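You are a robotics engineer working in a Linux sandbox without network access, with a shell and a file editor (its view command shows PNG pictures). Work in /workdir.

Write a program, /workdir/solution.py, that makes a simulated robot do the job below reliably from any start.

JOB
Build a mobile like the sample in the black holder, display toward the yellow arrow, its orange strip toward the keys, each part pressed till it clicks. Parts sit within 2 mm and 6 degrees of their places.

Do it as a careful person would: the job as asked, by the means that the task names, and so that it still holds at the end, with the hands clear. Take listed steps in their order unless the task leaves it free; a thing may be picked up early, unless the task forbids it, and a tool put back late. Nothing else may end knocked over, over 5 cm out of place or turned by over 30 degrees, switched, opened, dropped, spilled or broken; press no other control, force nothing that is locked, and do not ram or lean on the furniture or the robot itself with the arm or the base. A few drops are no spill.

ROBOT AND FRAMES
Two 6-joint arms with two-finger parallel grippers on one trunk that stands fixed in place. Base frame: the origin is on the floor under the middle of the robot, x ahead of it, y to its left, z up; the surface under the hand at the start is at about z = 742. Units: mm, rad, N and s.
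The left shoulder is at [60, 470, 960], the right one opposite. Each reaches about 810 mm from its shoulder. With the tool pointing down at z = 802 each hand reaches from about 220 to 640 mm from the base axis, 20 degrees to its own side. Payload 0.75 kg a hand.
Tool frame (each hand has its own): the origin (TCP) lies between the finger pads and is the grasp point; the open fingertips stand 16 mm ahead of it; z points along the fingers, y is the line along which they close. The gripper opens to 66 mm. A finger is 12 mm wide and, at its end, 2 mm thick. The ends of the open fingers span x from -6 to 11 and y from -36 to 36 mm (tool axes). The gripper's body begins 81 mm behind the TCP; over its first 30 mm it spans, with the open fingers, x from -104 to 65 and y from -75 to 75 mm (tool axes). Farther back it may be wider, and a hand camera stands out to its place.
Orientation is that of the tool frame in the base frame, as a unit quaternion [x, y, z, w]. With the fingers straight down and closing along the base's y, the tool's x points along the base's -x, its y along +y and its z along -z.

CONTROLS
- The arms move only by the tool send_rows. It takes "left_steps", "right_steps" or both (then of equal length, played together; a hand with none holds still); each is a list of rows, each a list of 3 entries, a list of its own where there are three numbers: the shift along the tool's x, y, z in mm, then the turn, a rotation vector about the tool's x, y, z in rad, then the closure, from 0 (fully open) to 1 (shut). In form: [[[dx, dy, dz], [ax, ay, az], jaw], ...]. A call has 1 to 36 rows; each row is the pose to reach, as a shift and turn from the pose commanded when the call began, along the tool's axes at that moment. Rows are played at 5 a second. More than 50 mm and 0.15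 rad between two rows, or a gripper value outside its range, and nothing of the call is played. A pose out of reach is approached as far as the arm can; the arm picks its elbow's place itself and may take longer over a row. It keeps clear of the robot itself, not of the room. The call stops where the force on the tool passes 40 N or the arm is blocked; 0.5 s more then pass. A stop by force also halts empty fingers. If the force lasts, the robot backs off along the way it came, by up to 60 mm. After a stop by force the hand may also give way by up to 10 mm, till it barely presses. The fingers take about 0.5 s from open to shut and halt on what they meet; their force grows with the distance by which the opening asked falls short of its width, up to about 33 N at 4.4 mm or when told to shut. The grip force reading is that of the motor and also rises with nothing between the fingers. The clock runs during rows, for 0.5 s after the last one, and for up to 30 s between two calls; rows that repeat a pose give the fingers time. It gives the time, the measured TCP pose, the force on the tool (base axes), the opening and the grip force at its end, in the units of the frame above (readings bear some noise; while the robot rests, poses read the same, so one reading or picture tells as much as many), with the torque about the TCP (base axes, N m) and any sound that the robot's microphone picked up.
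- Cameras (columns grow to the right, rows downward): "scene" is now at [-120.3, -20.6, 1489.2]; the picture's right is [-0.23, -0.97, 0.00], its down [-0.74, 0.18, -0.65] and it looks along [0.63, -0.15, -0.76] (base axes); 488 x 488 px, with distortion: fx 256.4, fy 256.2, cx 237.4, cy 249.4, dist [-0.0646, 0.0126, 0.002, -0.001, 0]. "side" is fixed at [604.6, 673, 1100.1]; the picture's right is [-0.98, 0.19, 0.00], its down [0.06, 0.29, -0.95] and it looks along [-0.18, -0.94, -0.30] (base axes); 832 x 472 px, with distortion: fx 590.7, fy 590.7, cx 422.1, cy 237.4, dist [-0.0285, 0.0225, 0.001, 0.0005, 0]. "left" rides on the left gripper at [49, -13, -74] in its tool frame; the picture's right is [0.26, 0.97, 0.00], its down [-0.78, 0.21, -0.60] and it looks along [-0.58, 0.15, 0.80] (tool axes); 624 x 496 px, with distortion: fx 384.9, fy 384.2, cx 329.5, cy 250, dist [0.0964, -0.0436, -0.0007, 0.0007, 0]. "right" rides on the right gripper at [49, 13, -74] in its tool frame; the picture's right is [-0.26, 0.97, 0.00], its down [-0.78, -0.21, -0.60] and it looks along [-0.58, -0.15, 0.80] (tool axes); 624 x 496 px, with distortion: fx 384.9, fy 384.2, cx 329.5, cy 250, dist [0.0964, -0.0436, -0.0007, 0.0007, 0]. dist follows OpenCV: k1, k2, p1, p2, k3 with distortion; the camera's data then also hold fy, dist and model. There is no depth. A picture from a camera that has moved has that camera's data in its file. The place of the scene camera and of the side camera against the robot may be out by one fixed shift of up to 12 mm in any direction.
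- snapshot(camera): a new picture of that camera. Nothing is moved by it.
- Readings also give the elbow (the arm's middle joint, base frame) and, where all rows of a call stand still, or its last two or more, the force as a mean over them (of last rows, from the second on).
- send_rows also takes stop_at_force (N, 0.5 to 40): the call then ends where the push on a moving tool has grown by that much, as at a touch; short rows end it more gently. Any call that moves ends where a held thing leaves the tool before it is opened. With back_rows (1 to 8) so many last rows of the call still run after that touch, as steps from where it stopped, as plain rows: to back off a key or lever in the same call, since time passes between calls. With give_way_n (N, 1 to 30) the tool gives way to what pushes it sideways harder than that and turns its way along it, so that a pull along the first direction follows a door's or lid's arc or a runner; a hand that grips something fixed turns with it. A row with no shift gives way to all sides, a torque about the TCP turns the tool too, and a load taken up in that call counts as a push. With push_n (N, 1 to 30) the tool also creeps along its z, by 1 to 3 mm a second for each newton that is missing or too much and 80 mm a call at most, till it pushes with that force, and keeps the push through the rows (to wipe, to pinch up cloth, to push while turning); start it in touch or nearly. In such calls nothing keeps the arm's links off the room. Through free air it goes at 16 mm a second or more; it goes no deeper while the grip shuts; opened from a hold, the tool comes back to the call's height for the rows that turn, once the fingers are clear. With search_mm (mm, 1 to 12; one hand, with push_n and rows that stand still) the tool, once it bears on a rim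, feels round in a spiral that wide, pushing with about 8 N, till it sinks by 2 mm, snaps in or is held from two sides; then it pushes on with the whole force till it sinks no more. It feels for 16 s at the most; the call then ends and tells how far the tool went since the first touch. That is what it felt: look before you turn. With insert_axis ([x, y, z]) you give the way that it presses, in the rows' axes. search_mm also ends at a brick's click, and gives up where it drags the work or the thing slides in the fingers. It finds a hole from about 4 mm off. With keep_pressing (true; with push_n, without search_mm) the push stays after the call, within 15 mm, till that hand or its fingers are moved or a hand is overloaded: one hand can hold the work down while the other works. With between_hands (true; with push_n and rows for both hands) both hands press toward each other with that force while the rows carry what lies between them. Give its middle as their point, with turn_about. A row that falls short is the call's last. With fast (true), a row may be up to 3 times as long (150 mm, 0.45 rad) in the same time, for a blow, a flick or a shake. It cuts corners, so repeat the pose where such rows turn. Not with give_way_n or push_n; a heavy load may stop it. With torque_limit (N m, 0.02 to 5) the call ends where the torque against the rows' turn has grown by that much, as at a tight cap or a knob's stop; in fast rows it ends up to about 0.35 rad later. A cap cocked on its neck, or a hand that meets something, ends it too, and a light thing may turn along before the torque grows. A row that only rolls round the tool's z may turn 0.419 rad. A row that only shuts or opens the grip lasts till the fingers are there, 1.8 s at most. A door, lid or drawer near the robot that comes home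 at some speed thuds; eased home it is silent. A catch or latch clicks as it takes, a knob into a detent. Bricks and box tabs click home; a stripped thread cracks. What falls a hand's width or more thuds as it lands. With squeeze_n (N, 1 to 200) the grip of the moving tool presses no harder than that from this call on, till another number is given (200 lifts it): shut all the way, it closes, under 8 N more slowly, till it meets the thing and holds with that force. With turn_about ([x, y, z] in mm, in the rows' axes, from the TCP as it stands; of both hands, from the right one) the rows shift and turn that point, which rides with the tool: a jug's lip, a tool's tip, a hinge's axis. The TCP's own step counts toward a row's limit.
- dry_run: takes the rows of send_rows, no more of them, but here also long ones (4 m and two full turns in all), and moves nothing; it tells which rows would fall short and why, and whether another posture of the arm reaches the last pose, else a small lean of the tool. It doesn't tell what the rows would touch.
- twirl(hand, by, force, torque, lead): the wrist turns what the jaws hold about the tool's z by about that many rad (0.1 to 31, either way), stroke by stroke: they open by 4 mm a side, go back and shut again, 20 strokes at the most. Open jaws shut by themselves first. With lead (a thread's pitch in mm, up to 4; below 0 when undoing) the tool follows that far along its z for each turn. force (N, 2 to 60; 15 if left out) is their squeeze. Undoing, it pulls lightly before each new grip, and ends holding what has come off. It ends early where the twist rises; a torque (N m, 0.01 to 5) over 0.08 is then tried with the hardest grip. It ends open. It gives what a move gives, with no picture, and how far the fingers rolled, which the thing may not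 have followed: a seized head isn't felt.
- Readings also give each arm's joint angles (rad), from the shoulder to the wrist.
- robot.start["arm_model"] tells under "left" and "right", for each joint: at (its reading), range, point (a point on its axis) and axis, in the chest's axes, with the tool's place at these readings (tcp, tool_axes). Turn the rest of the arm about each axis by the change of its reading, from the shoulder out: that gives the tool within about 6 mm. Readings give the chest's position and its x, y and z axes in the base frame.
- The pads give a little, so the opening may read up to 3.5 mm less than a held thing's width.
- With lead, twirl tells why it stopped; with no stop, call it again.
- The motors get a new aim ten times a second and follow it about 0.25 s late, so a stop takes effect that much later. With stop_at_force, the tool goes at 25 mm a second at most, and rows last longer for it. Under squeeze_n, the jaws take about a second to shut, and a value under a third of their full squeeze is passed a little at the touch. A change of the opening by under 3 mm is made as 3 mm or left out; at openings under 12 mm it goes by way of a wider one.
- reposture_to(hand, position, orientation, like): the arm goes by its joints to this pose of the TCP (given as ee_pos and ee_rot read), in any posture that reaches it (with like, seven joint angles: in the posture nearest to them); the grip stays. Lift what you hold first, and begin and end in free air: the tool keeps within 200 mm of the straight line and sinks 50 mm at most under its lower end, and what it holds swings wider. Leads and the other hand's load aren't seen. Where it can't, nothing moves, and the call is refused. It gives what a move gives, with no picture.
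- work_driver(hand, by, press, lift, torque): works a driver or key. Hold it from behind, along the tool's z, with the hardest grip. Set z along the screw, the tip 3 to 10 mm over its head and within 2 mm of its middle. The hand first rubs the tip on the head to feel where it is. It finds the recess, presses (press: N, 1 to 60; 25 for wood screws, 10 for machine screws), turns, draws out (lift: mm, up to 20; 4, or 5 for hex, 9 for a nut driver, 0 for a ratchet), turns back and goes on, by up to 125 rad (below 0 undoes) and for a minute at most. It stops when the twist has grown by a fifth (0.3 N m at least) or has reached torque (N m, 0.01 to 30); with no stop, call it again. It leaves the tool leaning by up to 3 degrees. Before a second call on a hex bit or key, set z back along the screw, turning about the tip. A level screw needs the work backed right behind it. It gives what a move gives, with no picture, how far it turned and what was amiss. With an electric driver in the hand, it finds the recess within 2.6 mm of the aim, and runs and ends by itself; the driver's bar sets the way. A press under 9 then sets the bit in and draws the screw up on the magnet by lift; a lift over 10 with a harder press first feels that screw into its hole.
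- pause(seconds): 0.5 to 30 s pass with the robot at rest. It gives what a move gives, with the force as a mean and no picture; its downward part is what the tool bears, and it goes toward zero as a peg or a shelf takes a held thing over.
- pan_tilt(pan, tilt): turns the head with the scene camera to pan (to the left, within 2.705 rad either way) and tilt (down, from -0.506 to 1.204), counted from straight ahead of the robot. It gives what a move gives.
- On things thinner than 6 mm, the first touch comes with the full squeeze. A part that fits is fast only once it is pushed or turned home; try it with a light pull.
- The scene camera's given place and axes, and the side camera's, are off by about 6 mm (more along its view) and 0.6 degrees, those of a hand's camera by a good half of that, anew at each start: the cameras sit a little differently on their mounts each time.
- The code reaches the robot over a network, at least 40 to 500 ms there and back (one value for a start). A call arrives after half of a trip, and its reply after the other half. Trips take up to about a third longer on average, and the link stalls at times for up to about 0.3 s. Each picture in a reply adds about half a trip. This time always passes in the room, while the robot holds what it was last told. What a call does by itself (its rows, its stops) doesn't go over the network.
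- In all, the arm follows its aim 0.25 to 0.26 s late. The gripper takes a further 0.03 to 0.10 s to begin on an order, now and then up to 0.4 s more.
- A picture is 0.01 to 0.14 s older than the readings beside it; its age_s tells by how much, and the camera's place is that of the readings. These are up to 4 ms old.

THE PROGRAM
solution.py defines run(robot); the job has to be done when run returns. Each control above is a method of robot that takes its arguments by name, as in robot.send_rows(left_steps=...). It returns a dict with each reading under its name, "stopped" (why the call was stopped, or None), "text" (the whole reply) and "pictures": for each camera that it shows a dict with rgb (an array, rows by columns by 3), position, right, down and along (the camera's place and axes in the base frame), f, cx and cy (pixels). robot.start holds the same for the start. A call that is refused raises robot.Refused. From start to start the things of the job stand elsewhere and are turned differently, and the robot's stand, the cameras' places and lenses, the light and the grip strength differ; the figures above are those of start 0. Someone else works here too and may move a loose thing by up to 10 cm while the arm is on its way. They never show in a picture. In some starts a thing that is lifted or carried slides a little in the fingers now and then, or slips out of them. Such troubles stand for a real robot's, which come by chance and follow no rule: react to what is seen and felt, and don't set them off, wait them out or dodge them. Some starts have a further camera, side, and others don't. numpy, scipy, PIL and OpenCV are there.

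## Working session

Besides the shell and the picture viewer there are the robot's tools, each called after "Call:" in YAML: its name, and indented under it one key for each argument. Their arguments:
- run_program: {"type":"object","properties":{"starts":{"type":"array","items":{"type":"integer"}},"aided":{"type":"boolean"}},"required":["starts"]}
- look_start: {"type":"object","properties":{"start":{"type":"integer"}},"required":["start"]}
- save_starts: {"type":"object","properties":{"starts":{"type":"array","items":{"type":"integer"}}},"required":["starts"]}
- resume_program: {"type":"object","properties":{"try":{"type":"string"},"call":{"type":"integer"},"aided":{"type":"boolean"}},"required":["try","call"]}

Start 0 reads:
clock: 0.0
left_ee_pos: [350.6, 37.0, 1009.0]
left_ee_rot: [0.004, 1.0, 0.011, -0.008]
left_ft_force: [-0.2, -0.4, 0.2]
left_ft_torque: [0.05, -0.03, -0.01]
left_width: 65.9
left_gripper_force: 0.0
left_joint angles: [0.979, 0.656, 0.0, 0.756, 0.002, 1.756, 0.972]
left_elbow: [188.0, 279.0, 1160.9]
right_ee_pos: [353.2, -326.8, 986.9]
right_ee_rot: [-0.002, 1.0, -0.003, -0.009]
right_ft_force: [-0.2, -0.1, -1.7]
right_ft_torque: [-0.04, -0.01, 0.02]
right_width: 65.9
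right_gripper_force: 0.1
right_joint angles: [0.454, -0.065, 0.0, 1.894, 0.002, 1.332, 0.45]
right_elbow: [96.1, -451.9, 1263.1]
chest position: [-0.1, -0.0, 960.0]
chest axes: [[1.0, 0.0, 0.0], [0.0, 1.0, 0.0], [0.0, 0.0, 1.0]]
head pan, tilt: [-0.234, 0.864]
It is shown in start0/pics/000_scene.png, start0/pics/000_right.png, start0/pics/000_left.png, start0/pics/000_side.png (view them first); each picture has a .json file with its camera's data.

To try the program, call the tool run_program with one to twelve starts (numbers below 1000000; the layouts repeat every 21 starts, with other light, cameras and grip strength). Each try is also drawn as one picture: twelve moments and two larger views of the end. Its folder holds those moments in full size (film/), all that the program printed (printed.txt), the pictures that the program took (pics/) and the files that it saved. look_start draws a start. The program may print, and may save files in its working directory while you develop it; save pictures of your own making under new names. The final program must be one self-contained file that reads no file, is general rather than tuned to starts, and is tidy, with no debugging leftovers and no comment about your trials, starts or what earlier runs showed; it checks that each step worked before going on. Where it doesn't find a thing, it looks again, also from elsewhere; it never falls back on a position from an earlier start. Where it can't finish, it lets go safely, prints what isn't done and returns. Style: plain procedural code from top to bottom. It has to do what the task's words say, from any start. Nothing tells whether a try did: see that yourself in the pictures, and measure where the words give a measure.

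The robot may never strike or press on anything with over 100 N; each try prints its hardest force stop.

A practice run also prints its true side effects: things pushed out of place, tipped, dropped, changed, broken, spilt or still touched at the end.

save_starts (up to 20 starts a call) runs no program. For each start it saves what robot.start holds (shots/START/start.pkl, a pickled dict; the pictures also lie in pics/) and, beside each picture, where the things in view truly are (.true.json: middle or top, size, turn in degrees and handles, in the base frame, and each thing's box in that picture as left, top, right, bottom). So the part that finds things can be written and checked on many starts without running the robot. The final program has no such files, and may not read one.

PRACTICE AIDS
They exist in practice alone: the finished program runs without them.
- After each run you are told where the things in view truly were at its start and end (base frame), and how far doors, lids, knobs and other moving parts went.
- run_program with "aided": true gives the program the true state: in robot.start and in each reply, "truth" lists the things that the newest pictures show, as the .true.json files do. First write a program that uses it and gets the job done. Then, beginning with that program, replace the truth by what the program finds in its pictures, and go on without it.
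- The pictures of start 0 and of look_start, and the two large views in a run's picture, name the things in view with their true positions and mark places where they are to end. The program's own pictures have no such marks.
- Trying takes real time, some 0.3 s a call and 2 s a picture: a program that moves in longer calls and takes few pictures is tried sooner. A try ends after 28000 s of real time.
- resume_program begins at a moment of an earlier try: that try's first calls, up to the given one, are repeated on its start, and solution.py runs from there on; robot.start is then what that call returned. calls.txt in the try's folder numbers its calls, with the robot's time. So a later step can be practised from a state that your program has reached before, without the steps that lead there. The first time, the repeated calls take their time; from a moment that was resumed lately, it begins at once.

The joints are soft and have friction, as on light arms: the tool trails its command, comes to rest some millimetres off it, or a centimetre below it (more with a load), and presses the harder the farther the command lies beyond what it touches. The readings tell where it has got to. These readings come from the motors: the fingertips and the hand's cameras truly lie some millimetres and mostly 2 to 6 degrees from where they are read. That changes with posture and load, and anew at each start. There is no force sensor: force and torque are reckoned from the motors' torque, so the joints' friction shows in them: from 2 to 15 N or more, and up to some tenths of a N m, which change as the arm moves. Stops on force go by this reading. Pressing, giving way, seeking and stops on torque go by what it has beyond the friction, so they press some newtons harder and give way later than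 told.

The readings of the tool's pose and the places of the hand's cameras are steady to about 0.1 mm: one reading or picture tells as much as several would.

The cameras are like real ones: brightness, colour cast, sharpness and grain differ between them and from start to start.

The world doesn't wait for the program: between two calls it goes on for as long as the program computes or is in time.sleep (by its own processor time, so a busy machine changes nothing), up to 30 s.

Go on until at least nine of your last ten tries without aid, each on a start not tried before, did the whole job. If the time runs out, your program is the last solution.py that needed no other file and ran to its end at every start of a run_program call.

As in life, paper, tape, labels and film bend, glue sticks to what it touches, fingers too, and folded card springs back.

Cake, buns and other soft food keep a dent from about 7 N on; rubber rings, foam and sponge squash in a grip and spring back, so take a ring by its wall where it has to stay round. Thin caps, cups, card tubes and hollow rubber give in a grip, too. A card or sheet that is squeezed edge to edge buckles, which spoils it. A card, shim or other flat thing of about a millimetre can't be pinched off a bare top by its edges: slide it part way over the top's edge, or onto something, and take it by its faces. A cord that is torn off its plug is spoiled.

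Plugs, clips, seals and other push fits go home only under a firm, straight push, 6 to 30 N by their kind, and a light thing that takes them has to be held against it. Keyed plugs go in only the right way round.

```bash
cd /workdir; ls -laR . | head -60; cat start0/pics/*.json
```

```text
.:
total 16
drwxr-xr-x  4 agent agent 4096 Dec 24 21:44 .
drwxr-xr-x 22 root  root  4096 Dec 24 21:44 ..
drwxr-xr-x  2 agent agent 4096 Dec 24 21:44 pics
drwxr-xr-x  3 agent agent 4096 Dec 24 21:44 start0

./pics:
total 8
drwxr-xr-x 2 agent agent 4096 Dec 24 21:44 .
drwxr-xr-x 4 agent agent 4096 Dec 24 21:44 ..

./start0:
total 12
drwxr-xr-x 3 agent agent 4096 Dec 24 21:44 .
drwxr-xr-x 4 agent agent 4096 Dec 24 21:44 ..
drwxr-xr-x 2 agent agent 4096 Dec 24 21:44 pics

./start0/pics:
total 1524
drwxr-xr-x 2 agent agent   4096 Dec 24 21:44 .
drwxr-xr-x 3 agent agent   4096 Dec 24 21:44 ..
-rw-r--r-- 1 agent agent    272 Jan  1  1970 000_left.json
-rw-r--r-- 1 agent agent 374201 Jan  1  1970 000_left.png
-rw-r--r-- 1 agent agent    278 Jan  1  1970 000_right.json
-rw-r--r-- 1 agent agent 408066 Jan  1  1970 000_right.png
-rw-r--r-- 1 agent agent    275 Jan  1  1970 000_scene.json
-rw-r--r-- 1 agent agent 248773 Jan  1  1970 000_scene.png
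-rw-r--r-- 1 agent agent    272 Jan  1  1970 000_side.json
-rw-r--r-- 1 agent agent 496561 Jan  1  1970 000_side.png
{"position": [302.9, 23.0, 1083.2], "right": [-0.2514, 0.9676, 0.0231], "down": [0.7856, 0.19, 0.5889], "along": [0.5654, 0.1662, -0.8079], "f": 384.9, "cx": 329.5, "cy": 250.0, "fy": 384.2, "dist": [0.0964, -0.0436, -0.0007, 0.0007, 0], "model": "radial", "age_s": 0.044}{"position": [305.6, -313.5, 1062.0], "right": [0.2513, 0.9679, -0.0123], "down": [0.7869, -0.1969, 0.5848], "along": [0.5635, -0.1567, -0.8111], "f": 384.9, "cx": 329.5, "cy": 250.0, "fy": 384.2, "dist": [0.0964, -0.0436, -0.0007, 0.0007, 0], "model": "radial", "age_s": 0.043}{"position": [-120.3, -20.6, 1489.2], "right": [-0.2317, -0.9728, 0.0], "down": [-0.7394, 0.1761, -0.6498], "along": [0.6321, -0.1506, -0.7601], "f": 256.4, "cx": 237.4, "cy": 249.4, "fy": 256.2, "dist": [-0.0646, 0.0126, 0.002, -0.001, 0], "model": "radial", "age_s": 0.038}{"position": [604.6, 673.0, 1100.1], "right": [-0.9815, 0.1912, 0.0], "down": [0.0567, 0.2911, -0.955], "along": [-0.1826, -0.9374, -0.2966], "f": 590.7, "cx": 422.1, "cy": 237.4, "fy": 590.7, "dist": [-0.0285, 0.0225, 0.001, 0.0005, 0], "model": "radial", "age_s": 0.087}
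```

View /workdir/start0/pics/000_scene.png

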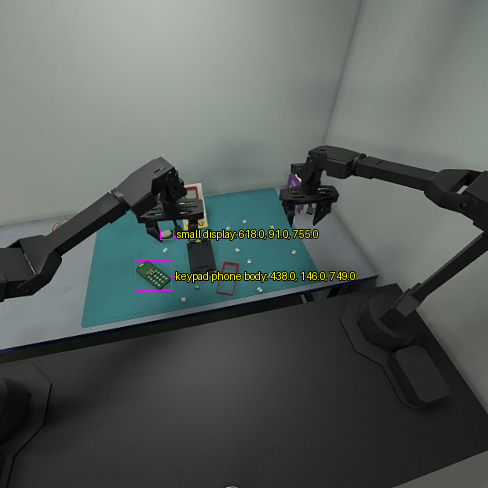

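View /workdir/start0/pics/000_right.png

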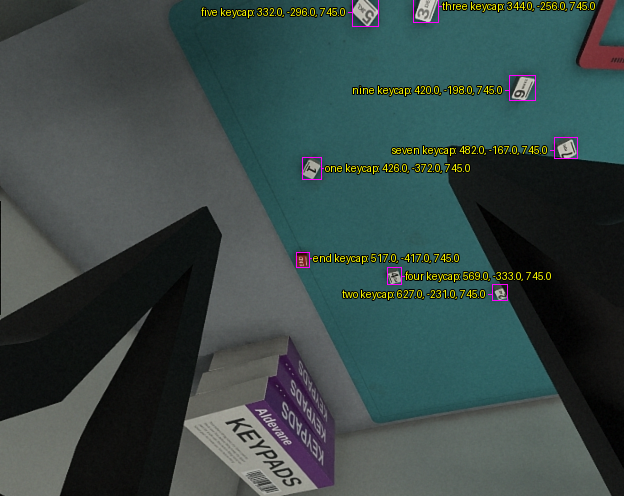

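View /workdir/start0/pics/000_left.png

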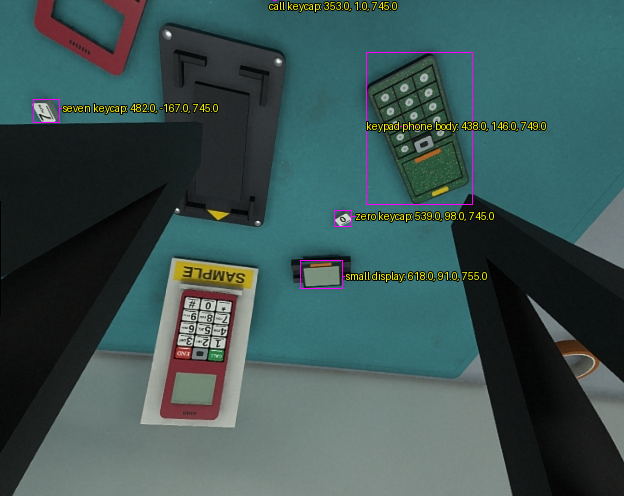

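View /workdir/start0/pics/000_side.png

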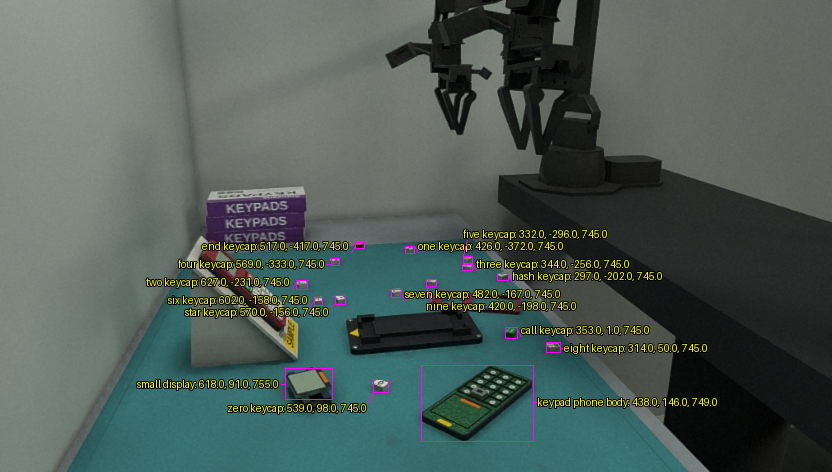

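Call:
save_starts:
  starts: [0,1,2,3,4,5,6,7,8,9,10,11,12,13,14,15,16,17,18,19]

```text
shots/0: start.pkl, pics/000_scene.true.json, pics/000_right.true.json, pics/000_left.true.json, pics/000_side.true.json
shots/1: start.pkl, pics/000_scene.true.json, pics/000_right.true.json, pics/000_left.true.json, pics/000_side.true.json
shots/2: start.pkl, pics/000_scene.true.json, pics/000_right.true.json, pics/000_left.true.json, pics/000_side.true.json
shots/3: start.pkl, pics/000_scene.true.json, pics/000_right.true.json, pics/000_left.true.json, pics/000_side.true.json
shots/4: start.pkl, pics/000_scene.true.json, pics/000_right.true.json, pics/000_left.true.json, pics/000_side.true.json
shots/5: start.pkl, pics/000_scene.true.json, pics/000_right.true.json, pics/000_left.true.json, pics/000_side.true.json
shots/6: start.pkl, pics/000_scene.true.json, pics/000_right.true.json, pics/000_left.true.json, pics/000_side.true.json
shots/7: start.pkl, pics/000_scene.true.json, pics/000_right.true.json, pics/000_left.true.json, pics/000_side.true.json
shots/8: start.pkl, pics/000_scene.true.json, pics/000_right.true.json, pics/000_left.true.json, pics/000_side.true.json
shots/9: start.pkl, pics/000_scene.true.json, pics/000_right.true.json, pics/000_left.true.json, pics/000_side.true.json
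shots/10: start.pkl, pics/000_scene.true.json, pics/000_right.true.json, pics/000_left.true.json, pics/000_side.true.json
shots/11: start.pkl, pics/000_scene.true.json, pics/000_right.true.json, pics/000_left.true.json, pics/000_side.true.json
shots/12: start.pkl, pics/000_scene.true.json, pics/000_right.true.json, pics/000_left.true.json, pics/000_side.true.json
shots/13: start.pkl, pics/000_scene.true.json, pics/000_right.true.json, pics/000_left.true.json, pics/000_side.true.json
shots/14: start.pkl, pics/000_scene.true.json, pics/000_right.true.json, pics/000_left.true.json, pics/000_side.true.json
shots/15: start.pkl, pics/000_scene.true.json, pics/000_right.true.json, pics/000_left.true.json, pics/000_side.true.json
shots/16: start.pkl, pics/000_scene.true.json, pics/000_right.true.json, pics/000_left.true.json, pics/000_side.true.json
shots/17: start.pkl, pics/000_scene.true.json, pics/000_right.true.json, pics/000_left.true.json, pics/000_side.true.json
shots/18: start.pkl, pics/000_scene.true.json, pics/000_right.true.json, pics/000_left.true.json, pics/000_side.true.json
shots/19: start.pkl, pics/000_scene.true.json, pics/000_right.true.json, pics/000_left.true.json, pics/000_side.true.json
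```

```bash
cd /workdir; ls -R shots | head -40; nproc; free -g; python3 -c "import cv2,scipy,numpy,sys;print(cv2.__version__,scipy.__version__,numpy.__version__,sys.version)"; pip list 2>/dev/null
```

```text
shots:
0
1
10
11
12
13
14
15
16
17
18
19
2
3
4
5
6
7
8
9

shots/0:
pics
start.pkl

shots/0/pics:
000_left.json
000_left.png
000_left.true.json
000_right.json
000_right.png
000_right.true.json
000_scene.json
000_scene.png
000_scene.true.json
000_side.json
000_side.png
000_side.true.json

2
               total        used        free      shared  buff/cache   available
Mem:               3           0           3           0           0           3
Swap:              0           0           0
4.12.0 1.16.1 2.3.5 3.13.15 (main, Aug  5 2026, 12:25:43) [GCC 15.3.0]
```

```bash
cd /workdir; python3 -c "
import pickle,numpy as np,json
s=pickle.load(open('shots/0/start.pkl','rb'))
for k,v in s.items():
    if k=='pictures':
        for c,p in v.items():
            print(c,{a:(b.shape if a=='rgb' else b) for a,b in p.items()})
    else: print(k,':',v)
for c in ['scene','left','right','side']:
    print(c)
    t=json.load(open(f'shots/0/pics/000_{c}.true.json'))
    if isinstance(t,list):
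        for x in t: print('  ',x)
    else: print(t)
"
```

```text
stopped : None
text : clock: 0.0
left_ee_pos: [350.6, 37.0, 1009.0]
left_ee_rot: [0.004, 1.0, 0.011, -0.008]
left_ft_force: [-0.2, -0.4, 0.2]
left_ft_torque: [0.05, -0.03, -0.01]
left_width: 65.9
left_gripper_force: 0.0
left_joint angles: [0.979, 0.656, 0.0, 0.756, 0.002, 1.756, 0.972]
left_elbow: [188.0, 279.0, 1160.9]
right_ee_pos: [353.2, -326.8, 986.9]
right_ee_rot: [-0.002, 1.0, -0.003, -0.009]
right_ft_force: [-0.2, -0.1, -1.7]
right_ft_torque: [-0.04, -0.01, 0.02]
right_width: 65.9
right_gripper_force: 0.1
right_joint angles: [0.454, -0.065, 0.0, 1.894, 0.002, 1.332, 0.45]
right_elbow: [96.1, -451.9, 1263.1]
chest position: [-0.1, -0.0, 960.0]
chest axes: [[1.0, 0.0, 0.0], [0.0, 1.0, 0.0], [0.0, 0.0, 1.0]]
head pan, tilt: [-0.234, 0.864]
clock : 0.0
left_ee_pos : [350.6, 37.0, 1009.0]
left_ee_rot : [0.004, 1.0, 0.011, -0.008]
left_ft_force : [-0.2, -0.4, 0.2]
left_ft_torque : [0.05, -0.03, -0.01]
left_width : 65.9
left_gripper_force : 0.0
left_joint angles : [0.979, 0.656, 0.0, 0.756, 0.002, 1.756, 0.972]
left_elbow : [188.0, 279.0, 1160.9]
right_ee_pos : [353.2, -326.8, 986.9]
right_ee_rot : [-0.002, 1.0, -0.003, -0.009]
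right_ft_force : [-0.2, -0.1, -1.7]
right_ft_torque : [-0.04, -0.01, 0.02]
right_width : 65.9
right_gripper_force : 0.1
right_joint angles : [0.454, -0.065, 0.0, 1.894, 0.002, 1.332, 0.45]
right_elbow : [96.1, -451.9, 1263.1]
chest position : [-0.1, -0.0, 960.0]
chest axes : [[1.0, 0.0, 0.0], [0.0, 1.0, 0.0], [0.0, 0.0, 1.0]]
head pan, tilt : [-0.234, 0.864]
scene {'position': array([-120.3,  -20.6, 1489.2]), 'right': array([-0.2317, -0.9728,  0.    ]), 'down': array([-0.7394,  0.1761, -0.6498]), 'along': array([ 0.6321, -0.1506, -0.7601]), 'f': 256.4, 'cx': 237.4, 'cy': 249.4, 'fy': 256.2, 'dist': array([-0.0646,  0.0126,  0.002 , -0.001 ,  0.    ]), 'model': 'radial', 'age_s': 0.038, 'rgb': (488, 488, 3)}
right {'position': array([ 305.6, -313.5, 1062. ]), 'right': array([ 0.2513,  0.9679, -0.0123]), 'down': array([ 0.7869, -0.1969,  0.5848]), 'along': array([ 0.5635, -0.1567, -0.8111]), 'f': 384.9, 'cx': 329.5, 'cy': 250.0, 'fy': 384.2, 'dist': array([ 0.0964, -0.0436, -0.0007,  0.0007,  0.    ]), 'model': 'radial', 'age_s': 0.043, 'rgb': (496, 624, 3)}
left {'position': array([ 302.9,   23. , 1083.2]), 'right': array([-0.2514,  0.9676,  0.0231]), 'down': array([0.7856, 0.19  , 0.5889]), 'along': array([ 0.5654,  0.1662, -0.8079]), 'f': 384.9, 'cx': 329.5, 'cy': 250.0, 'fy': 384.2, 'dist': array([ 0.0964, -0.0436, -0.0007,  0.0007,  0.    ]), 'model': 'radial', 'age_s': 0.044, 'rgb': (496, 624, 3)}
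side {'position': array([ 604.6,  673. , 1100.1]), 'right': array([-0.9815,  0.1912,  0.    ]), 'down': array([ 0.0567,  0.2911, -0.955 ]), 'along': array([-0.1826, -0.9374, -0.2966]), 'f': 590.7, 'cx': 422.1, 'cy': 237.4, 'fy': 590.7, 'dist': array([-0.0285,  0.0225,  0.001 ,  0.0005,  0.    ]), 'model': 'radial', 'age_s': 0.087, 'rgb': (472, 832, 3)}
arm_model : {'left': {'at': [0.9793, 0.65694, 0.00017, 0.7552, 0.00175, 1.75493, 0.97232], 'range': [[-3.05433, 3.05433], [-1.81514, 1.22173], [0.0, 0.0], [0.03491, 3.10669], [-3.05433, 3.05433], [-1.8326, 2.19911], [-3.05433, 3.05433]], 'point': [[60.0, 470.0, -48.1], [60.0, 470.0, 0.0], [60.0, 470.0, 0.0], [188.4, 278.8, 201.2], [298.6, 114.8, 232.8], [353.6, 32.9, 248.6], [352.0, 35.0, 143.9]], 'axis': [[0.0, 0.0, -1.0], [0.8301, 0.5576, 0.0], [0.0, 0.0, 0.0], [0.8301, 0.5576, 0.0], [-0.5506, 0.8197, -0.158], [0.8303, 0.5574, -0.0017], [0.0156, -0.0203, 0.9997]], 'slides': [False, False, False, False, False, False, False], 'tcp': [350.6, 36.9, 48.9], 'tool_axes': [[-0.9999, 0.0063, 0.0149], [0.0066, 0.9998, 0.0202], [-0.0148, 0.0202, -0.9997]]}, 'right': {'at': [0.45379, -0.06458, 0.0, 1.89421, 0.00122, 1.33186, 0.44977], 'range': [[-3.05433, 3.05433], [-1.81514, 1.22173], [0.0, 0.0], [0.03491, 3.10669], [-3.05433, 3.05433], [-1.8326, 2.19911], [-3.05433, 3.05433]], 'point': [[60.0, -470.0, -48.0], [60.0, -470.0, 0.0], [60.0, -470.0, 0.0], [96.0, -452.4, 303.2], [269.8, -367.7, 252.1], [356.7, -325.3, 226.5], [354.8, -326.1, 121.7]], 'axis': [[0.0, 0.0, 1.0], [-0.4384, 0.8988, 0.0], [0.0, 0.0, 0.0], [-0.4384, 0.8988, 0.0], [0.8689, 0.4238, -0.2558], [-0.4381, 0.8989, 0.0012], [-0.0182, -0.0076, -0.9998]], 'slides': [False, False, False, False, False, False, False], 'tcp': [353.1, -326.8, 26.8], 'tool_axes': [[-0.9998, -0.0028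, 0.0175], [-0.0029, 1.0, -0.0075], [-0.0174, -0.0076, -0.9998]]}}
scene
{'time_s': 0.0, 'things': [{'name': 'keypad phone body', 'centre': [438.0, 146.0, 749.0], 'size': [58.0, 132.0, 14.0], 'yaw': -51.0, 'tilt': 0, 'foot_top_z': [742.0, 756.0], 'box': [135, 260, 171, 290]}, {'name': 'small display', 'centre': [618.0, 91.0, 755.0], 'size': [46.0, 40.0, 4.0], 'yaw': -74.0, 'tilt': 0, 'foot_top_z': [753.0, 757.0], 'box': [160, 229, 173, 239]}, {'name': 'call keycap', 'centre': [353.0, 1.0, 745.0], 'size': [15.0, 11.0, 7.0], 'yaw': 52.0, 'tilt': 0, 'foot_top_z': [742.0, 749.0]}, {'name': 'end keycap', 'centre': [517.0, -417.0, 745.0], 'size': [15.0, 11.0, 7.0], 'yaw': 163.0, 'tilt': 0, 'foot_top_z': [742.0, 749.0]}, {'name': 'one keycap', 'centre': [426.0, -372.0, 745.0], 'size': [15.0, 11.0, 7.0], 'yaw': -48.0, 'tilt': 0, 'foot_top_z': [742.0, 749.0]}, {'name': 'two keycap', 'centre': [627.0, -231.0, 745.0], 'size': [15.0, 11.0, 7.0], 'yaw': -168.0, 'tilt': 0, 'foot_top_z': [742.0, 749.0]}, {'name': 'three keycap', 'centre': [344.0, -256.0, 745.0], 'size': [15.0, 11.0, 7.0], 'yaw': 147.0, 'tilt': 0, 'foot_top_z': [742.0, 749.0]}, {'name': 'four keycap', 'centre': [569.0, -333.0, 745.0], 'size': [15.0, 11.0, 7.0], 'yaw': 0.0, 'tilt': 0, 'foot_top_z': [742.0, 749.0]}, {'name': 'five keycap', 'centre': [332.0, -296.0, 745.0], 'size': [15.0, 11.0, 7.0], 'yaw': -147.0, 'tilt': 0, 'foot_top_z': [742.0, 749.0]}, {'name': 'six keycap', 'centre': [602.0, -158.0, 745.0], 'size': [15.0, 11.0, 7.0], 'yaw': 93.0, 'tilt': 0, 'foot_top_z': [742.0, 749.0]}, {'name': 'seven keycap', 'centre': [482.0, -167.0, 745.0], 'size': [15.0, 11.0, 7.0], 'yaw': -166.0, 'tilt': 0, 'foot_top_z': [742.0, 749.0]}, {'name': 'eight keycap', 'centre': [314.0, 50.0, 745.0], 'size': [15.0, 11.0, 7.0], 'yaw':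 -2.0, 'tilt': 0, 'foot_top_z': [742.0, 749.0]}, {'name': 'nine keycap', 'centre': [420.0, -198.0, 745.0], 'size': [15.0, 11.0, 7.0], 'yaw': 152.0, 'tilt': 0, 'foot_top_z': [742.0, 749.0]}, {'name': 'star keycap', 'centre': [570.0, -156.0, 745.0], 'size': [15.0, 11.0, 7.0], 'yaw': 108.0, 'tilt': 0, 'foot_top_z': [742.0, 749.0]}, {'name': 'zero keycap', 'centre': [539.0, 98.0, 745.0], 'size': [15.0, 11.0, 7.0], 'yaw': 138.0, 'tilt': 0, 'foot_top_z': [742.0, 749.0]}, {'name': 'hash keycap', 'centre': [297.0, -202.0, 745.0], 'size': [15.0, 11.0, 7.0], 'yaw': -150.0, 'tilt': 0, 'foot_top_z': [742.0, 749.0]}]}
left
{'time_s': 0.0, 'things': [{'name': 'keypad phone body', 'centre': [438.0, 146.0, 749.0], 'size': [58.0, 132.0, 14.0], 'yaw': -51.0, 'tilt': 0, 'foot_top_z': [742.0, 756.0], 'box': [366, 52, 472, 204]}, {'name': 'small display', 'centre': [618.0, 91.0, 755.0], 'size': [46.0, 40.0, 4.0], 'yaw': -74.0, 'tilt': 0, 'foot_top_z': [753.0, 757.0], 'box': [300, 260, 342, 288]}, {'name': 'call keycap', 'centre': [353.0, 1.0, 745.0], 'size': [15.0, 11.0, 7.0], 'yaw': 52.0, 'tilt': 0, 'foot_top_z': [742.0, 749.0], 'box': [269, -10, 284, -1]}, {'name': 'end keycap', 'centre': [517.0, -417.0, 745.0], 'size': [15.0, 11.0, 7.0], 'yaw': 163.0, 'tilt': 0, 'foot_top_z': [742.0, 749.0]}, {'name': 'one keycap', 'centre': [426.0, -372.0, 745.0], 'size': [15.0, 11.0, 7.0], 'yaw': -48.0, 'tilt': 0, 'foot_top_z': [742.0, 749.0]}, {'name': 'two keycap', 'centre': [627.0, -231.0, 745.0], 'size': [15.0, 11.0, 7.0], 'yaw': -168.0, 'tilt': 0, 'foot_top_z': [742.0, 749.0]}, {'name': 'three keycap', 'centre': [344.0, -256.0, 745.0], 'size': [15.0, 11.0, 7.0], 'yaw': 147.0, 'tilt': 0, 'foot_top_z': [742.0, 749.0]}, {'name': 'four keycap', 'centre': [569.0, -333.0, 745.0], 'size': [15.0, 11.0, 7.0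], 'yaw': 0.0, 'tilt': 0, 'foot_top_z': [742.0, 749.0]}, {'name': 'five keycap', 'centre': [332.0, -296.0, 745.0], 'size': [15.0, 11.0, 7.0], 'yaw': -147.0, 'tilt': 0, 'foot_top_z': [742.0, 749.0]}, {'name': 'six keycap', 'centre': [602.0, -158.0, 745.0], 'size': [15.0, 11.0, 7.0], 'yaw': 93.0, 'tilt': 0, 'foot_top_z': [742.0, 749.0]}, {'name': 'seven keycap', 'centre': [482.0, -167.0, 745.0], 'size': [15.0, 11.0, 7.0], 'yaw': -166.0, 'tilt': 0, 'foot_top_z': [742.0, 749.0], 'box': [33, 99, 59, 122]}, {'name': 'eight keycap', 'centre': [314.0, 50.0, 745.0], 'size': [15.0, 11.0, 7.0], 'yaw': -2.0, 'tilt': 0, 'foot_top_z': [742.0, 749.0]}, {'name': 'nine keycap', 'centre': [420.0, -198.0, 745.0], 'size': [15.0, 11.0, 7.0], 'yaw': 152.0, 'tilt': 0, 'foot_top_z': [742.0, 749.0]}, {'name': 'star keycap', 'centre': [570.0, -156.0, 745.0], 'size': [15.0, 11.0, 7.0], 'yaw': 108.0, 'tilt': 0, 'foot_top_z': [742.0, 749.0]}, {'name': 'zero keycap', 'centre': [539.0, 98.0, 745.0], 'size': [15.0, 11.0, 7.0], 'yaw': 138.0, 'tilt': 0, 'foot_top_z': [742.0, 749.0], 'box': [334, 210, 351, 226]}, {'name': 'hash keycap', 'centre': [297.0, -202.0, 745.0], 'size': [15.0, 11.0, 7.0], 'yaw': -150.0, 'tilt': 0, 'foot_top_z': [742.0, 749.0]}]}
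right
{'time_s': 0.0, 'things': [{'name': 'keypad phone body', 'centre': [438.0, 146.0, 749.0], 'size': [58.0, 132.0, 14.0], 'yaw': -51.0, 'tilt': 0, 'foot_top_z': [742.0, 756.0]}, {'name': 'small display', 'centre': [618.0, 91.0, 755.0], 'size': [46.0, 40.0, 4.0], 'yaw': -74.0, 'tilt': 0, 'foot_top_z': [753.0, 757.0]}, {'name': 'call keycap', 'centre': [353.0, 1.0, 745.0], 'size': [15.0, 11.0, 7.0], 'yaw': 52.0, 'tilt': 0, 'foot_top_z': [742.0, 749.0]}, {'name': 'end keycap', 'centre': [517.0, -417.0, 745.0], 'size': [15.0, 11.0, 7.0], 'yaw': 163.0, 'tilt': 0, 'foot_top_z': [742.0, 749.0], 'box': [296, 252, 309, 267]}, {'name': 'one keycap', 'centre': [426.0, -372.0, 745.0], 'size': [15.0, 11.0, 7.0], 'yaw': -48.0, 'tilt': 0, 'foot_top_z': [742.0, 749.0], 'box': [302, 157, 321, 179]}, {'name': 'two keycap', 'centre': [627.0, -231.0, 745.0], 'size': [15.0, 11.0, 7.0], 'yaw': -168.0, 'tilt': 0, 'foot_top_z': [742.0, 749.0], 'box': [492, 284, 507, 300]}, {'name': 'three keycap', 'centre': [344.0, -256.0, 745.0], 'size': [15.0, 11.0, 7.0], 'yaw': 147.0, 'tilt': 0, 'foot_top_z': [742.0, 749.0], 'box': [413, -9, 438, 22]}, {'name': 'four keycap', 'centre': [569.0, -333.0, 745.0], 'size': [15.0, 11.0, 7.0], 'yaw': 0.0, 'tilt': 0, 'foot_top_z': [742.0, 749.0], 'box': [387, 267, 401, 284]}, {'name': 'five keycap', 'centre': [332.0, -296.0, 745.0], 'size': [15.0, 11.0, 7.0], 'yaw': -147.0, 'tilt': 0, 'foot_top_z': [742.0, 749.0], 'box': [352, -4, 378, 26]}, {'name': 'six keycap', 'centre': [602.0, -158.0, 745.0], 'size': [15.0, 11.0, 7.0], 'yaw': 93.0, 'tilt': 0, 'foot_top_z': [742.0, 749.0]}, {'name': 'seven keycap', 'centre': [482.0, -167.0, 745.0], 'size': [15.0, 11.0, 7.0], 'yaw': -166.0, 'tilt': 0, 'foot_top_z': [742.0, 749.0], 'box': [554, 137, 577, 158]}, {'name': 'eight keycap',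 'centre': [314.0, 50.0, 745.0], 'size': [15.0, 11.0, 7.0], 'yaw': -2.0, 'tilt': 0, 'foot_top_z': [742.0, 749.0]}, {'name': 'nine keycap', 'centre': [420.0, -198.0, 745.0], 'size': [15.0, 11.0, 7.0], 'yaw': 152.0, 'tilt': 0, 'foot_top_z': [742.0, 749.0], 'box': [509, 75, 535, 100]}, {'name': 'star keycap', 'centre': [570.0, -156.0, 745.0], 'size': [15.0, 11.0, 7.0], 'yaw': 108.0, 'tilt': 0, 'foot_top_z': [742.0, 749.0]}, {'name': 'zero keycap', 'centre': [539.0, 98.0, 745.0], 'size': [15.0, 11.0, 7.0], 'yaw': 138.0, 'tilt': 0, 'foot_top_z': [742.0, 749.0]}, {'name': 'hash keycap', 'centre': [297.0, -202.0, 745.0], 'size': [15.0, 11.0, 7.0], 'yaw': -150.0, 'tilt': 0, 'foot_top_z': [742.0, 749.0]}]}
side
{'time_s': 0.0, 'things': [{'name': 'keypad phone body', 'centre': [438.0, 146.0, 749.0], 'size': [58.0, 132.0, 14.0], 'yaw': -51.0, 'tilt': 0, 'foot_top_z': [742.0, 756.0], 'box': [421, 365, 533, 441]}, {'name': 'small display', 'centre': [618.0, 91.0, 755.0], 'size': [46.0, 40.0, 4.0], 'yaw': -74.0, 'tilt': 0, 'foot_top_z': [753.0, 757.0], 'box': [285, 368, 332, 399]}, {'name': 'call keycap', 'centre': [353.0, 1.0, 745.0], 'size': [15.0, 11.0, 7.0], 'yaw': 52.0, 'tilt': 0, 'foot_top_z': [742.0, 749.0], 'box': [505, 327, 517, 338]}, {'name': 'end keycap', 'centre': [517.0, -417.0, 745.0], 'size': [15.0, 11.0, 7.0], 'yaw': 163.0, 'tilt': 0, 'foot_top_z': [742.0, 749.0], 'box': [355, 242, 364, 248]}, {'name': 'one keycap', 'centre': [426.0, -372.0, 745.0], 'size': [15.0, 11.0, 7.0], 'yaw': -48.0, 'tilt': 0, 'foot_top_z': [742.0, 749.0], 'box': [405, 246, 414, 253]}, {'name': 'two keycap', 'centre': [627.0, -231.0, 745.0], 'size': [15.0, 11.0, 7.0], 'yaw': -168.0, 'tilt': 0, 'foot_top_z': [742.0, 749.0], 'box': [296, 280, 307, 289]}, {'name': 'three keycap', 'centre': [344.0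, -256.0, 745.0], 'size': [15.0, 11.0, 7.0], 'yaw': 147.0, 'tilt': 0, 'foot_top_z': [742.0, 749.0], 'box': [462, 264, 472, 270]}, {'name': 'four keycap', 'centre': [569.0, -333.0, 745.0], 'size': [15.0, 11.0, 7.0], 'yaw': 0.0, 'tilt': 0, 'foot_top_z': [742.0, 749.0], 'box': [331, 258, 339, 265]}, {'name': 'five keycap', 'centre': [332.0, -296.0, 745.0], 'size': [15.0, 11.0, 7.0], 'yaw': -147.0, 'tilt': 0, 'foot_top_z': [742.0, 749.0], 'box': [463, 256, 472, 263]}, {'name': 'six keycap', 'centre': [602.0, -158.0, 745.0], 'size': [15.0, 11.0, 7.0], 'yaw': 93.0, 'tilt': 0, 'foot_top_z': [742.0, 749.0], 'box': [314, 297, 322, 305]}, {'name': 'seven keycap', 'centre': [482.0, -167.0, 745.0], 'size': [15.0, 11.0, 7.0], 'yaw': -166.0, 'tilt': 0, 'foot_top_z': [742.0, 749.0], 'box': [391, 289, 401, 297]}, {'name': 'eight keycap', 'centre': [314.0, 50.0, 745.0], 'size': [15.0, 11.0, 7.0], 'yaw': -2.0, 'tilt': 0, 'foot_top_z': [742.0, 749.0], 'box': [546, 342, 560, 352]}, {'name': 'nine keycap', 'centre': [420.0, -198.0, 745.0], 'size': [15.0, 11.0, 7.0], 'yaw': 152.0, 'tilt': 0, 'foot_top_z': [742.0, 749.0], 'box': [426, 279, 436, 286]}, {'name': 'star keycap', 'centre': [570.0, -156.0, 745.0], 'size': [15.0, 11.0, 7.0], 'yaw': 108.0, 'tilt': 0, 'foot_top_z': [742.0, 749.0], 'box': [335, 295, 345, 304]}, {'name': 'zero keycap', 'centre': [539.0, 98.0, 745.0], 'size': [15.0, 11.0, 7.0], 'yaw': 138.0, 'tilt': 0, 'foot_top_z': [742.0, 749.0], 'box': [373, 379, 388, 392]}, {'name': 'hash keycap', 'centre': [297.0, -202.0, 745.0], 'size': [15.0, 11.0, 7.0], 'yaw': -150.0, 'tilt': 0, 'foot_top_z': [742.0, 749.0], 'box': [497, 273, 508, 280]}]}
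```

Call:
save_starts:
  starts: [20]

```text
shots/20: start.pkl, pics/000_scene.true.json, pics/000_right.true.json, pics/000_left.true.json, pics/000_side.true.json
```

```bash
cd /workdir; mkdir -p tmp; python3 -c "
import pickle,numpy as np,json,cv2
rows=[]
for i in range(21):
    s=pickle.load(open(f'shots/{i}/start.pkl','rb'))
    t=json.load(open(f'shots/{i}/pics/000_scene.true.json'))['things']
    print(i,list(s['pictures']),s['left_ee_pos'],s['right_ee_pos'],s['head pan, tilt'],s['chest position'],len(t))
    print('    ',[(x['name'].split()[0],x['centre'],x['yaw'],x['size']) for x in t if 'keycap' not in x['name']], [x['name'].split()[0] for x in t if 'keycap' in x['name']])
    im=s['pictures']['scene']['rgb']
    rows.append(im)
for k in range(0,21,6):
    ims=rows[k:k+6]
    while len(ims)<6: ims.append(np.zeros_like(ims[0]))
    m=np.vstack([np.hstack(ims[:3]),np.hstack(ims[3:])])
    cv2.imwrite(f'tmp/scene{k}.png',m[...,::-1])
"
```

```text
0 ['scene', 'right', 'left', 'side'] [350.6, 37.0, 1009.0] [353.2, -326.8, 986.9] [-0.234, 0.864] [-0.1, -0.0, 960.0] 16
     [('keypad', [438.0, 146.0, 749.0], -51.0, [58.0, 132.0, 14.0]), ('small', [618.0, 91.0, 755.0], -74.0, [46.0, 40.0, 4.0])] ['call', 'end', 'one', 'two', 'three', 'four', 'five', 'six', 'seven', 'eight', 'nine', 'star', 'zero', 'hash']
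1 ['scene', 'right', 'left', 'side'] [375.0, 184.9, 998.0] [326.4, -135.3, 1027.7] [-0.124, 0.995] [0.0, -0.0, 960.0] 16
     [('keypad', [259.0, 42.0, 749.0], -46.0, [58.0, 132.0, 14.0]), ('small', [378.0, 123.0, 755.0], -49.0, [46.0, 40.0, 4.0])] ['call', 'end', 'one', 'two', 'three', 'four', 'five', 'six', 'seven', 'eight', 'nine', 'star', 'zero', 'hash']
2 ['scene', 'right', 'left', 'side'] [284.7, 50.0, 1068.6] [347.1, -300.8, 996.1] [-0.009, 0.977] [-0.1, 0.1, 960.0] 16
     [('keypad', [396.0, 87.0, 749.0], 107.0, [58.0, 132.0, 14.0]), ('small', [552.0, 79.0, 755.0], -72.0, [46.0, 40.0, 4.0])] ['call', 'end', 'one', 'two', 'three', 'four', 'five', 'six', 'seven', 'eight', 'nine', 'star', 'zero', 'hash']
3 ['scene', 'right', 'left', 'side'] [341.9, 88.5, 1034.8] [387.7, -252.3, 981.9] [0.073, 1.068] [-0.1, 0.1, 959.9] 16
     [('keypad', [273.0, 49.0, 749.0], -29.0, [58.0, 132.0, 14.0]), ('small', [429.0, 181.0, 755.0], -79.0, [46.0, 40.0, 4.0])] ['call', 'end', 'one', 'two', 'three', 'four', 'five', 'six', 'seven', 'eight', 'nine', 'star', 'zero', 'hash']
4 ['scene', 'right', 'left', 'side'] [321.3, 149.4, 1023.2] [278.0, -78.9, 1065.9] [0.283, 1.066] [-0.0, -0.1, 959.9] 16
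     [('keypad', [269.0, 134.0, 749.0], -43.0, [58.0, 132.0, 14.0]), ('small', [371.0, 256.0, 755.0], -51.0, [46.0, 40.0, 4.0])] ['call', 'end', 'one', 'two', 'three', 'four', 'five', 'six', 'seven', 'eight', 'nine', 'star', 'zero', 'hash']
5 ['scene', 'right', 'left', 'side'] [339.3, 101.0, 1015.4] [366.2, -201.2, 1030.5] [-0.07, 0.853] [0.0, -0.0, 960.0] 16
     [('keypad', [421.0, 103.0, 749.0], -80.0, [58.0, 132.0, 14.0]), ('small', [634.0, 70.0, 755.0], -87.0, [46.0, 40.0, 4.0])] ['call', 'end', 'one', 'two', 'three', 'four', 'five', 'six', 'seven', 'eight', 'nine', 'star', 'zero', 'hash']Traceback (most recent call last):
  File "<string>", line 7, in <module>
    print(i,list(s['pictures']),s['left_ee_pos'],s['right_ee_pos'],s['head pan, tilt'],s['chest position'],len(t))
                                                                   ~^^^^^^^^^^^^^^^^^^
KeyError: 'head pan, tilt'
```

View /workdir/tmp/scene0.png

```text
The path /workdir/tmp/scene0.png does not exist. Please provide a valid path.
```

```bash
cd /workdir; mkdir -p tmp; python3 -c "
import pickle,numpy as np,json,cv2
rows=[]
for i in range(21):
    s=pickle.load(open(f'shots/{i}/start.pkl','rb'))
    t=json.load(open(f'shots/{i}/pics/000_scene.true.json'))['things']
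    print(i,[(k,p['rgb'].shape[:2],p['f']) for k,p in s['pictures'].items()],s['left_ee_pos'],s['right_ee_pos'],s.get('head pan, tilt'),s.get('chest position'),len(t), s['pictures']['scene']['position'])
    print('    ',[(x['name'].split()[0],x['centre'],x['yaw'],x['size']) for x in t if 'keycap' not in x['name']])
    P=np.array([x['centre'] for x in t if 'keycap' in x['name']]); print('    ',P.min(0),P.max(0), np.sort(np.linalg.norm(P[:,None]-P[None],axis=2),axis=1)[:,1].min())
    im=s['pictures']['scene']['rgb']
    rows.append(cv2.resize(im,(488,488)))
for k in range(0,21,6):
    ims=rows[k:k+6]
    while len(ims)<6: ims.append(np.zeros_like(ims[0]))
    m=np.vstack([np.hstack(ims[:3]),np.hstack(ims[3:])])
    cv2.imwrite(f'tmp/scene{k}.png',m[...,::-1])
s=pickle.load(open(f'shots/6/start.pkl','rb'));print(s['text']);print(s.keys())
"
```

```text
0 [('scene', (488, 488), 256.4), ('right', (496, 624), 384.9), ('left', (496, 624), 384.9), ('side', (472, 832), 590.7)] [350.6, 37.0, 1009.0] [353.2, -326.8, 986.9] [-0.234, 0.864] [-0.1, -0.0, 960.0] 16 [-120.3  -20.6 1489.2]
     [('keypad', [438.0, 146.0, 749.0], -51.0, [58.0, 132.0, 14.0]), ('small', [618.0, 91.0, 755.0], -74.0, [46.0, 40.0, 4.0])]
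     [ 297. -417.  745.] [627.  98. 745.] 32.0624390837628
1 [('scene', (488, 488), 279.8), ('right', (496, 624), 384.9), ('left', (496, 624), 384.9), ('side', (472, 832), 615.9)] [375.0, 184.9, 998.0] [326.4, -135.3, 1027.7] [-0.124, 0.995] [0.0, -0.0, 960.0] 16 [-127.8   -9.8 1478.2]
     [('keypad', [259.0, 42.0, 749.0], -46.0, [58.0, 132.0, 14.0]), ('small', [378.0, 123.0, 755.0], -49.0, [46.0, 40.0, 4.0])]
     [ 314. -239.  745.] [585. 216. 745.] 47.38143096192854
2 [('scene', (488, 488), 225.9), ('right', (496, 624), 384.9), ('left', (496, 624), 384.9), ('side', (472, 832), 615.9)] [284.7, 50.0, 1068.6] [347.1, -300.8, 996.1] [-0.009, 0.977] [-0.1, 0.1, 960.0] 16 [-1.2600e+02 -7.0000e-01  1.4796e+03]
     [('keypad', [396.0, 87.0, 749.0], 107.0, [58.0, 132.0, 14.0]), ('small', [552.0, 79.0, 755.0], -72.0, [46.0, 40.0, 4.0])]
     [ 304. -396.  745.] [633.  44. 745.] 36.49657518178932
3 [('scene', (488, 488), 244.9), ('right', (496, 624), 384.9), ('left', (496, 624), 384.9), ('side', (472, 832), 615.9)] [341.9, 88.5, 1034.8] [387.7, -252.3, 981.9] [0.073, 1.068] [-0.1, 0.1, 959.9] 16 [-133.3    5.5 1472.4]
     [('keypad', [273.0, 49.0, 749.0], -29.0, [58.0, 132.0, 14.0]), ('small', [429.0, 181.0, 755.0], -79.0, [46.0, 40.0, 4.0])]
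     [ 296. -330.  745.] [679.  38. 745.] 32.202484376209235
4 [('scene', (488, 488), 221.5), ('right', (496, 624), 384.9), ('left', (496, 624), 384.9), ('side', (472, 832), 615.9)] [321.3, 149.4, 1023.2] [278.0, -78.9, 1065.9] [0.283, 1.066] [-0.0, -0.1, 959.9] 16 [-135.8   20.6 1472.7]
     [('keypad', [269.0, 134.0, 749.0], -43.0, [58.0, 132.0, 14.0]), ('small', [371.0, 256.0, 755.0], -51.0, [46.0, 40.0, 4.0])]
     [ 323. -193.  745.] [653. 247. 745.] 50.774009099144415
5 [('scene', (488, 488), 222.1), ('right', (496, 624), 384.9), ('left', (496, 624), 384.9), ('side', (472, 832), 615.9)] [339.3, 101.0, 1015.4] [366.2, -201.2, 1030.5] [-0.07, 0.853] [0.0, -0.0, 960.0] 16 [-117.4   -6.4 1490.2]
     [('keypad', [421.0, 103.0, 749.0], -80.0, [58.0, 132.0, 14.0]), ('small', [634.0, 70.0, 755.0], -87.0, [46.0, 40.0, 4.0])]
     [ 324. -413.  745.] [612.  70. 745.] 40.70626487409524
6 [('scene', (488, 488), 581.4), ('right', (496, 624), 384.9), ('left', (496, 624), 384.9), ('side', (472, 832), 609.1)] [341.7, 86.4, 1004.7] [357.3, -215.3, 1004.7] None [0.1, -0.0, 959.9] 16 [ -67.3  130.  1557.1]
     [('keypad', [368.0, 104.0, 749.0], -89.0, [58.0, 132.0, 14.0]), ('small', [525.0, 101.0, 755.0], -96.0, [46.0, 40.0, 4.0])]
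     [ 302. -385.  745.] [641. -18. 745.] 40.52159917870962
7 [('scene', (488, 488), 247.8), ('right', (496, 624), 384.9), ('left', (496, 624), 384.9), ('side', (472, 832), 599.4)] [350.8, 36.3, 1019.1] [350.5, -226.9, 1026.5] [-0.19, 1.065] [0.0, -0.1, 959.9] 16 [-134.1  -14.  1472.9]
     [('keypad', [376.0, 62.0, 749.0], -80.0, [58.0, 132.0, 14.0]), ('small', [560.0, 117.0, 755.0], -108.0, [46.0, 40.0, 4.0])]
     [ 298. -423.  745.] [580. -28. 745.] 42.485291572496
8 [('scene', (488, 488), 268.4), ('right', (496, 624), 384.9), ('left', (496, 624), 384.9), ('side', (472, 832), 615.9)] [351.5, -11.4, 949.9] [345.7, -449.4, 1060.5] [-0.187, 1.079] [-0.0, -0.1, 959.9] 16 [-135.3  -13.6 1471.7]
     [('keypad', [379.0, 112.0, 749.0], -108.0, [58.0, 132.0, 14.0]), ('small', [531.0, 151.0, 755.0], -128.0, [46.0, 40.0, 4.0])]
     [ 297. -416.  745.] [594. -37. 745.] 32.57299494980466
9 [('scene', (488, 488), 269.8), ('right', (496, 624), 384.9), ('left', (496, 624), 384.9), ('side', (472, 832), 615.9)] [283.2, 61.5, 1058.9] [358.4, -214.9, 1064.1] [-0.054, 0.956] [-0.0, -0.0, 960.0] 16 [-124.5   -4.5 1481.2]
     [('keypad', [372.0, 111.0, 749.0], -86.0, [58.0, 132.0, 14.0]), ('small', [530.0, 147.0, 755.0], -81.0, [46.0, 40.0, 4.0])]
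     [ 352. -334.  745.] [611.  44. 745.] 34.17601498127012
10 [('scene', (488, 488), 271.7), ('right', (496, 624), 384.9), ('left', (496, 624), 384.9), ('side', (472, 832), 615.9)] [350.5, 29.6, 950.7] [413.3, -341.1, 1022.7] [0.005, 0.908] [0.1, 0.0, 960.2] 16 [-1.2090e+02  5.0000e-01  1.4854e+03]
     [('keypad', [364.0, 93.0, 749.0], -83.0, [58.0, 132.0, 14.0]), ('small', [471.0, 94.0, 755.0], -93.0, [46.0, 40.0, 4.0])]
     [ 297. -356.  745.] [591.   9. 745.] 36.22154055254967
11 [('scene', (488, 488), 268.2), ('right', (496, 624), 384.9), ('left', (496, 624), 384.9), ('side', (472, 832), 615.9)] [333.7, 114.7, 988.8] [313.3, -163.3, 1049.4] [-0.04, 1.031] [-0.1, 0.1, 960.1] 16 [-130.2   -3.1 1475.3]
     [('keypad', [430.0, 91.0, 749.0], 74.0, [58.0, 132.0, 14.0]), ('small', [551.0, 118.0, 755.0], -67.0, [46.0, 40.0, 4.0]), ('red', [420.0, 210.0, 745.0], -114.0, [58.0, 132.0, 5.0])]
     [ 349. -299.  745.] [641.  83. 745.] 32.984845004941285
12 [('scene', (488, 488), 233.6), ('right', (496, 624), 384.9), ('left', (496, 624), 384.9), ('side', (472, 832), 615.9)] [268.8, 107.8, 1060.9] [422.8, -270.8, 1024.0] [-0.126, 1.063] [0.1, 0.1, 960.1] 16 [-133.2   -9.4 1473. ]
     [('keypad', [389.0, 84.0, 749.0], -89.0, [58.0, 132.0, 14.0]), ('small', [585.0, 104.0, 755.0], -90.0, [46.0, 40.0, 4.0])]
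     [ 339. -428.  745.] [611.   8. 745.] 36.0
13 [('scene', (488, 488), 229.5), ('right', (496, 624), 384.9), ('left', (496, 624), 384.9), ('side', (472, 832), 615.9)] [287.8, 28.5, 1072.0] [442.9, -327.4, 1020.5] [-0.183, 0.948] [-0.1, 0.1, 959.9] 16 [-125.1  -15.2 1482. ]
     [('keypad', [311.0, -111.0, 749.0], -1.0, [58.0, 132.0, 14.0]), ('small', [554.0, 55.0, 755.0], -111.0, [46.0, 40.0, 4.0])]
     [ 265. -451.  745.] [595.  66. 745.] 36.40054944640259
14 [('scene', (488, 488), 282.6), ('right', (496, 624), 384.9), ('left', (496, 624), 384.9), ('side', (472, 832), 615.9)] [314.9, 160.5, 1038.6] [327.8, -132.3, 1038.8] [0.209, 0.876] [-0.0, -0.1, 959.9] 16 [-120.7   18.4 1488.2]
     [('keypad', [278.0, 330.0, 749.0], 60.0, [58.0, 132.0, 14.0]), ('small', [370.0, 241.0, 755.0], -19.0, [46.0, 40.0, 4.0])]
     [ 235. -199.  745.] [573. 190. 745.] 32.7566787083184
15 [('scene', (488, 488), 557.1), ('right', (496, 624), 384.9), ('left', (496, 624), 384.9), ('side', (472, 832), 615.9)] [317.9, 156.1, 1050.1] [320.6, -148.3, 1004.7] None [0.2, 0.0, 960.1] 16 [-187.1  279.3 1348. ]
     [('keypad', [313.0, 36.0, 749.0], -42.0, [58.0, 132.0, 14.0]), ('small', [353.0, 153.0, 755.0], -34.0, [46.0, 40.0, 4.0]), ('red', [246.0, 204.0, 745.0], -59.0, [58.0, 132.0, 5.0])]
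     [ 260. -235.  745.] [657. 186. 745.] 41.10960958218893
16 [('scene', (488, 488), 237.0), ('right', (496, 624), 384.9), ('left', (496, 624), 384.9), ('side', (472, 832), 614.3)] [336.6, 106.5, 1015.4] [310.0, -170.8, 1075.8] [-0.016, 0.995] [0.0, 0.1, 960.2] 16 [-1.2730e+02 -1.2000e+00  1.4781e+03]
     [('keypad', [313.0, -37.0, 749.0], -141.0, [58.0, 132.0, 14.0]), ('small', [419.0, 263.0, 755.0], -42.0, [46.0, 40.0, 4.0]), ('red', [266.0, 253.0, 745.0], -66.0, [58.0, 132.0, 5.0])]
     [ 304. -211.  745.] [596. 159. 745.] 36.05551275463989
17 [('scene', (488, 488), 240.8), ('right', (496, 624), 384.9), ('left', (496, 624), 384.9), ('side', (472, 832), 605.4)] [280.2, 70.5, 1048.7] [360.1, -211.3, 1017.1] [-0.04, 1.093] [0.1, 0.1, 960.0] 16 [-135.1   -2.9 1470.8]
     [('keypad', [344.0, 88.0, 749.0], 104.0, [58.0, 132.0, 14.0]), ('small', [500.0, 103.0, 755.0], -54.0, [46.0, 40.0, 4.0])]
     [ 205. -318.  745.] [524.  47. 745.] 39.96248240537617
18 [('scene', (488, 488), 216.9), ('right', (496, 624), 384.9), ('left', (496, 624), 384.9), ('side', (472, 832), 615.9)] [351.3, 30.5, 951.1] [387.7, -344.8, 985.4] [-0.14, 1.089] [0.1, -0.0, 960.0] 16 [-135.6  -10.  1471. ]
     [('keypad', [305.0, 28.0, 749.0], -45.0, [58.0, 132.0, 14.0]), ('small', [387.0, 182.0, 755.0], -78.0, [46.0, 40.0, 4.0])]
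     [ 428. -385.  745.] [710. 109. 745.] 33.301651610693426
19 [('scene', (488, 488), 226.7), ('right', (496, 624), 384.9), ('left', (496, 624), 384.9), ('side', (472, 832), 615.9)] [351.3, 21.4, 979.4] [462.0, -358.0, 1013.8] [-0.122, 0.728] [-0.1, -0.0, 959.9] 16 [-110.5  -11.9 1502. ]
     [('keypad', [419.0, 94.0, 749.0], -80.0, [58.0, 132.0, 14.0]), ('small', [576.0, 134.0, 755.0], -77.0, [46.0, 40.0, 4.0])]
     [ 325. -415.  745.] [631.  24. 745.] 32.69556544854363
20 [('scene', (488, 488), 284.1), ('right', (496, 624), 384.9), ('left', (496, 624), 384.9), ('side', (472, 832), 615.9)] [288.0, 27.9, 1052.5] [449.8, -310.9, 1007.2] [-0.159, 0.845] [0.2, 0.0, 960.0] 16 [-117.8  -14.2 1491. ]
     [('keypad', [433.0, 77.0, 749.0], -118.0, [58.0, 132.0, 14.0]), ('small', [559.0, 146.0, 755.0], -76.0, [46.0, 40.0, 4.0])]
     [ 319. -386.  745.] [569.  64. 745.] 42.05948168962618
clock: 0.0
left_ee_pos: [341.7, 86.4, 1004.7]
left_ee_rot: [0.002, 1.0, 0.01, -0.007]
left_ft_force: [0.5, -0.7, -0.5]
left_ft_torque: [0.0, 0.01, 0.0]
left_width: 66.1
left_gripper_force: 0.1
left_joint angles: [0.937, 0.436, 0.0, 1.141, 0.002, 1.588, 0.932]
left_elbow: [167.1, 324.0, 1206.8]
right_ee_pos: [357.3, -215.3, 1004.7]
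right_ee_rot: [-0.002, 1.0, -0.006, -0.007]
right_ft_force: [0.2, -0.4, 0.2]
right_ft_torque: [-0.03, 0.04, 0.03]
right_width: 66.1
right_gripper_force: 0.1
right_joint angles: [0.709, 0.133, 0.0, 1.588, 0.0, 1.44, 0.703]
right_elbow: [134.9, -406.0, 1248.9]
chest position: [0.1, -0.0, 959.9]
chest axes: [[1.0, 0.0, 0.0], [0.0, 1.0, 0.0], [0.0, 0.0, 1.0]]
dict_keys(['stopped', 'text', 'clock', 'left_ee_pos', 'left_ee_rot', 'left_ft_force', 'left_ft_torque', 'left_width', 'left_gripper_force', 'left_joint angles', 'left_elbow', 'right_ee_pos', 'right_ee_rot', 'right_ft_force', 'right_ft_torque', 'right_width', 'right_gripper_force', 'right_joint angles', 'right_elbow', 'chest position', 'chest axes', 'pictures', 'arm_model'])
```

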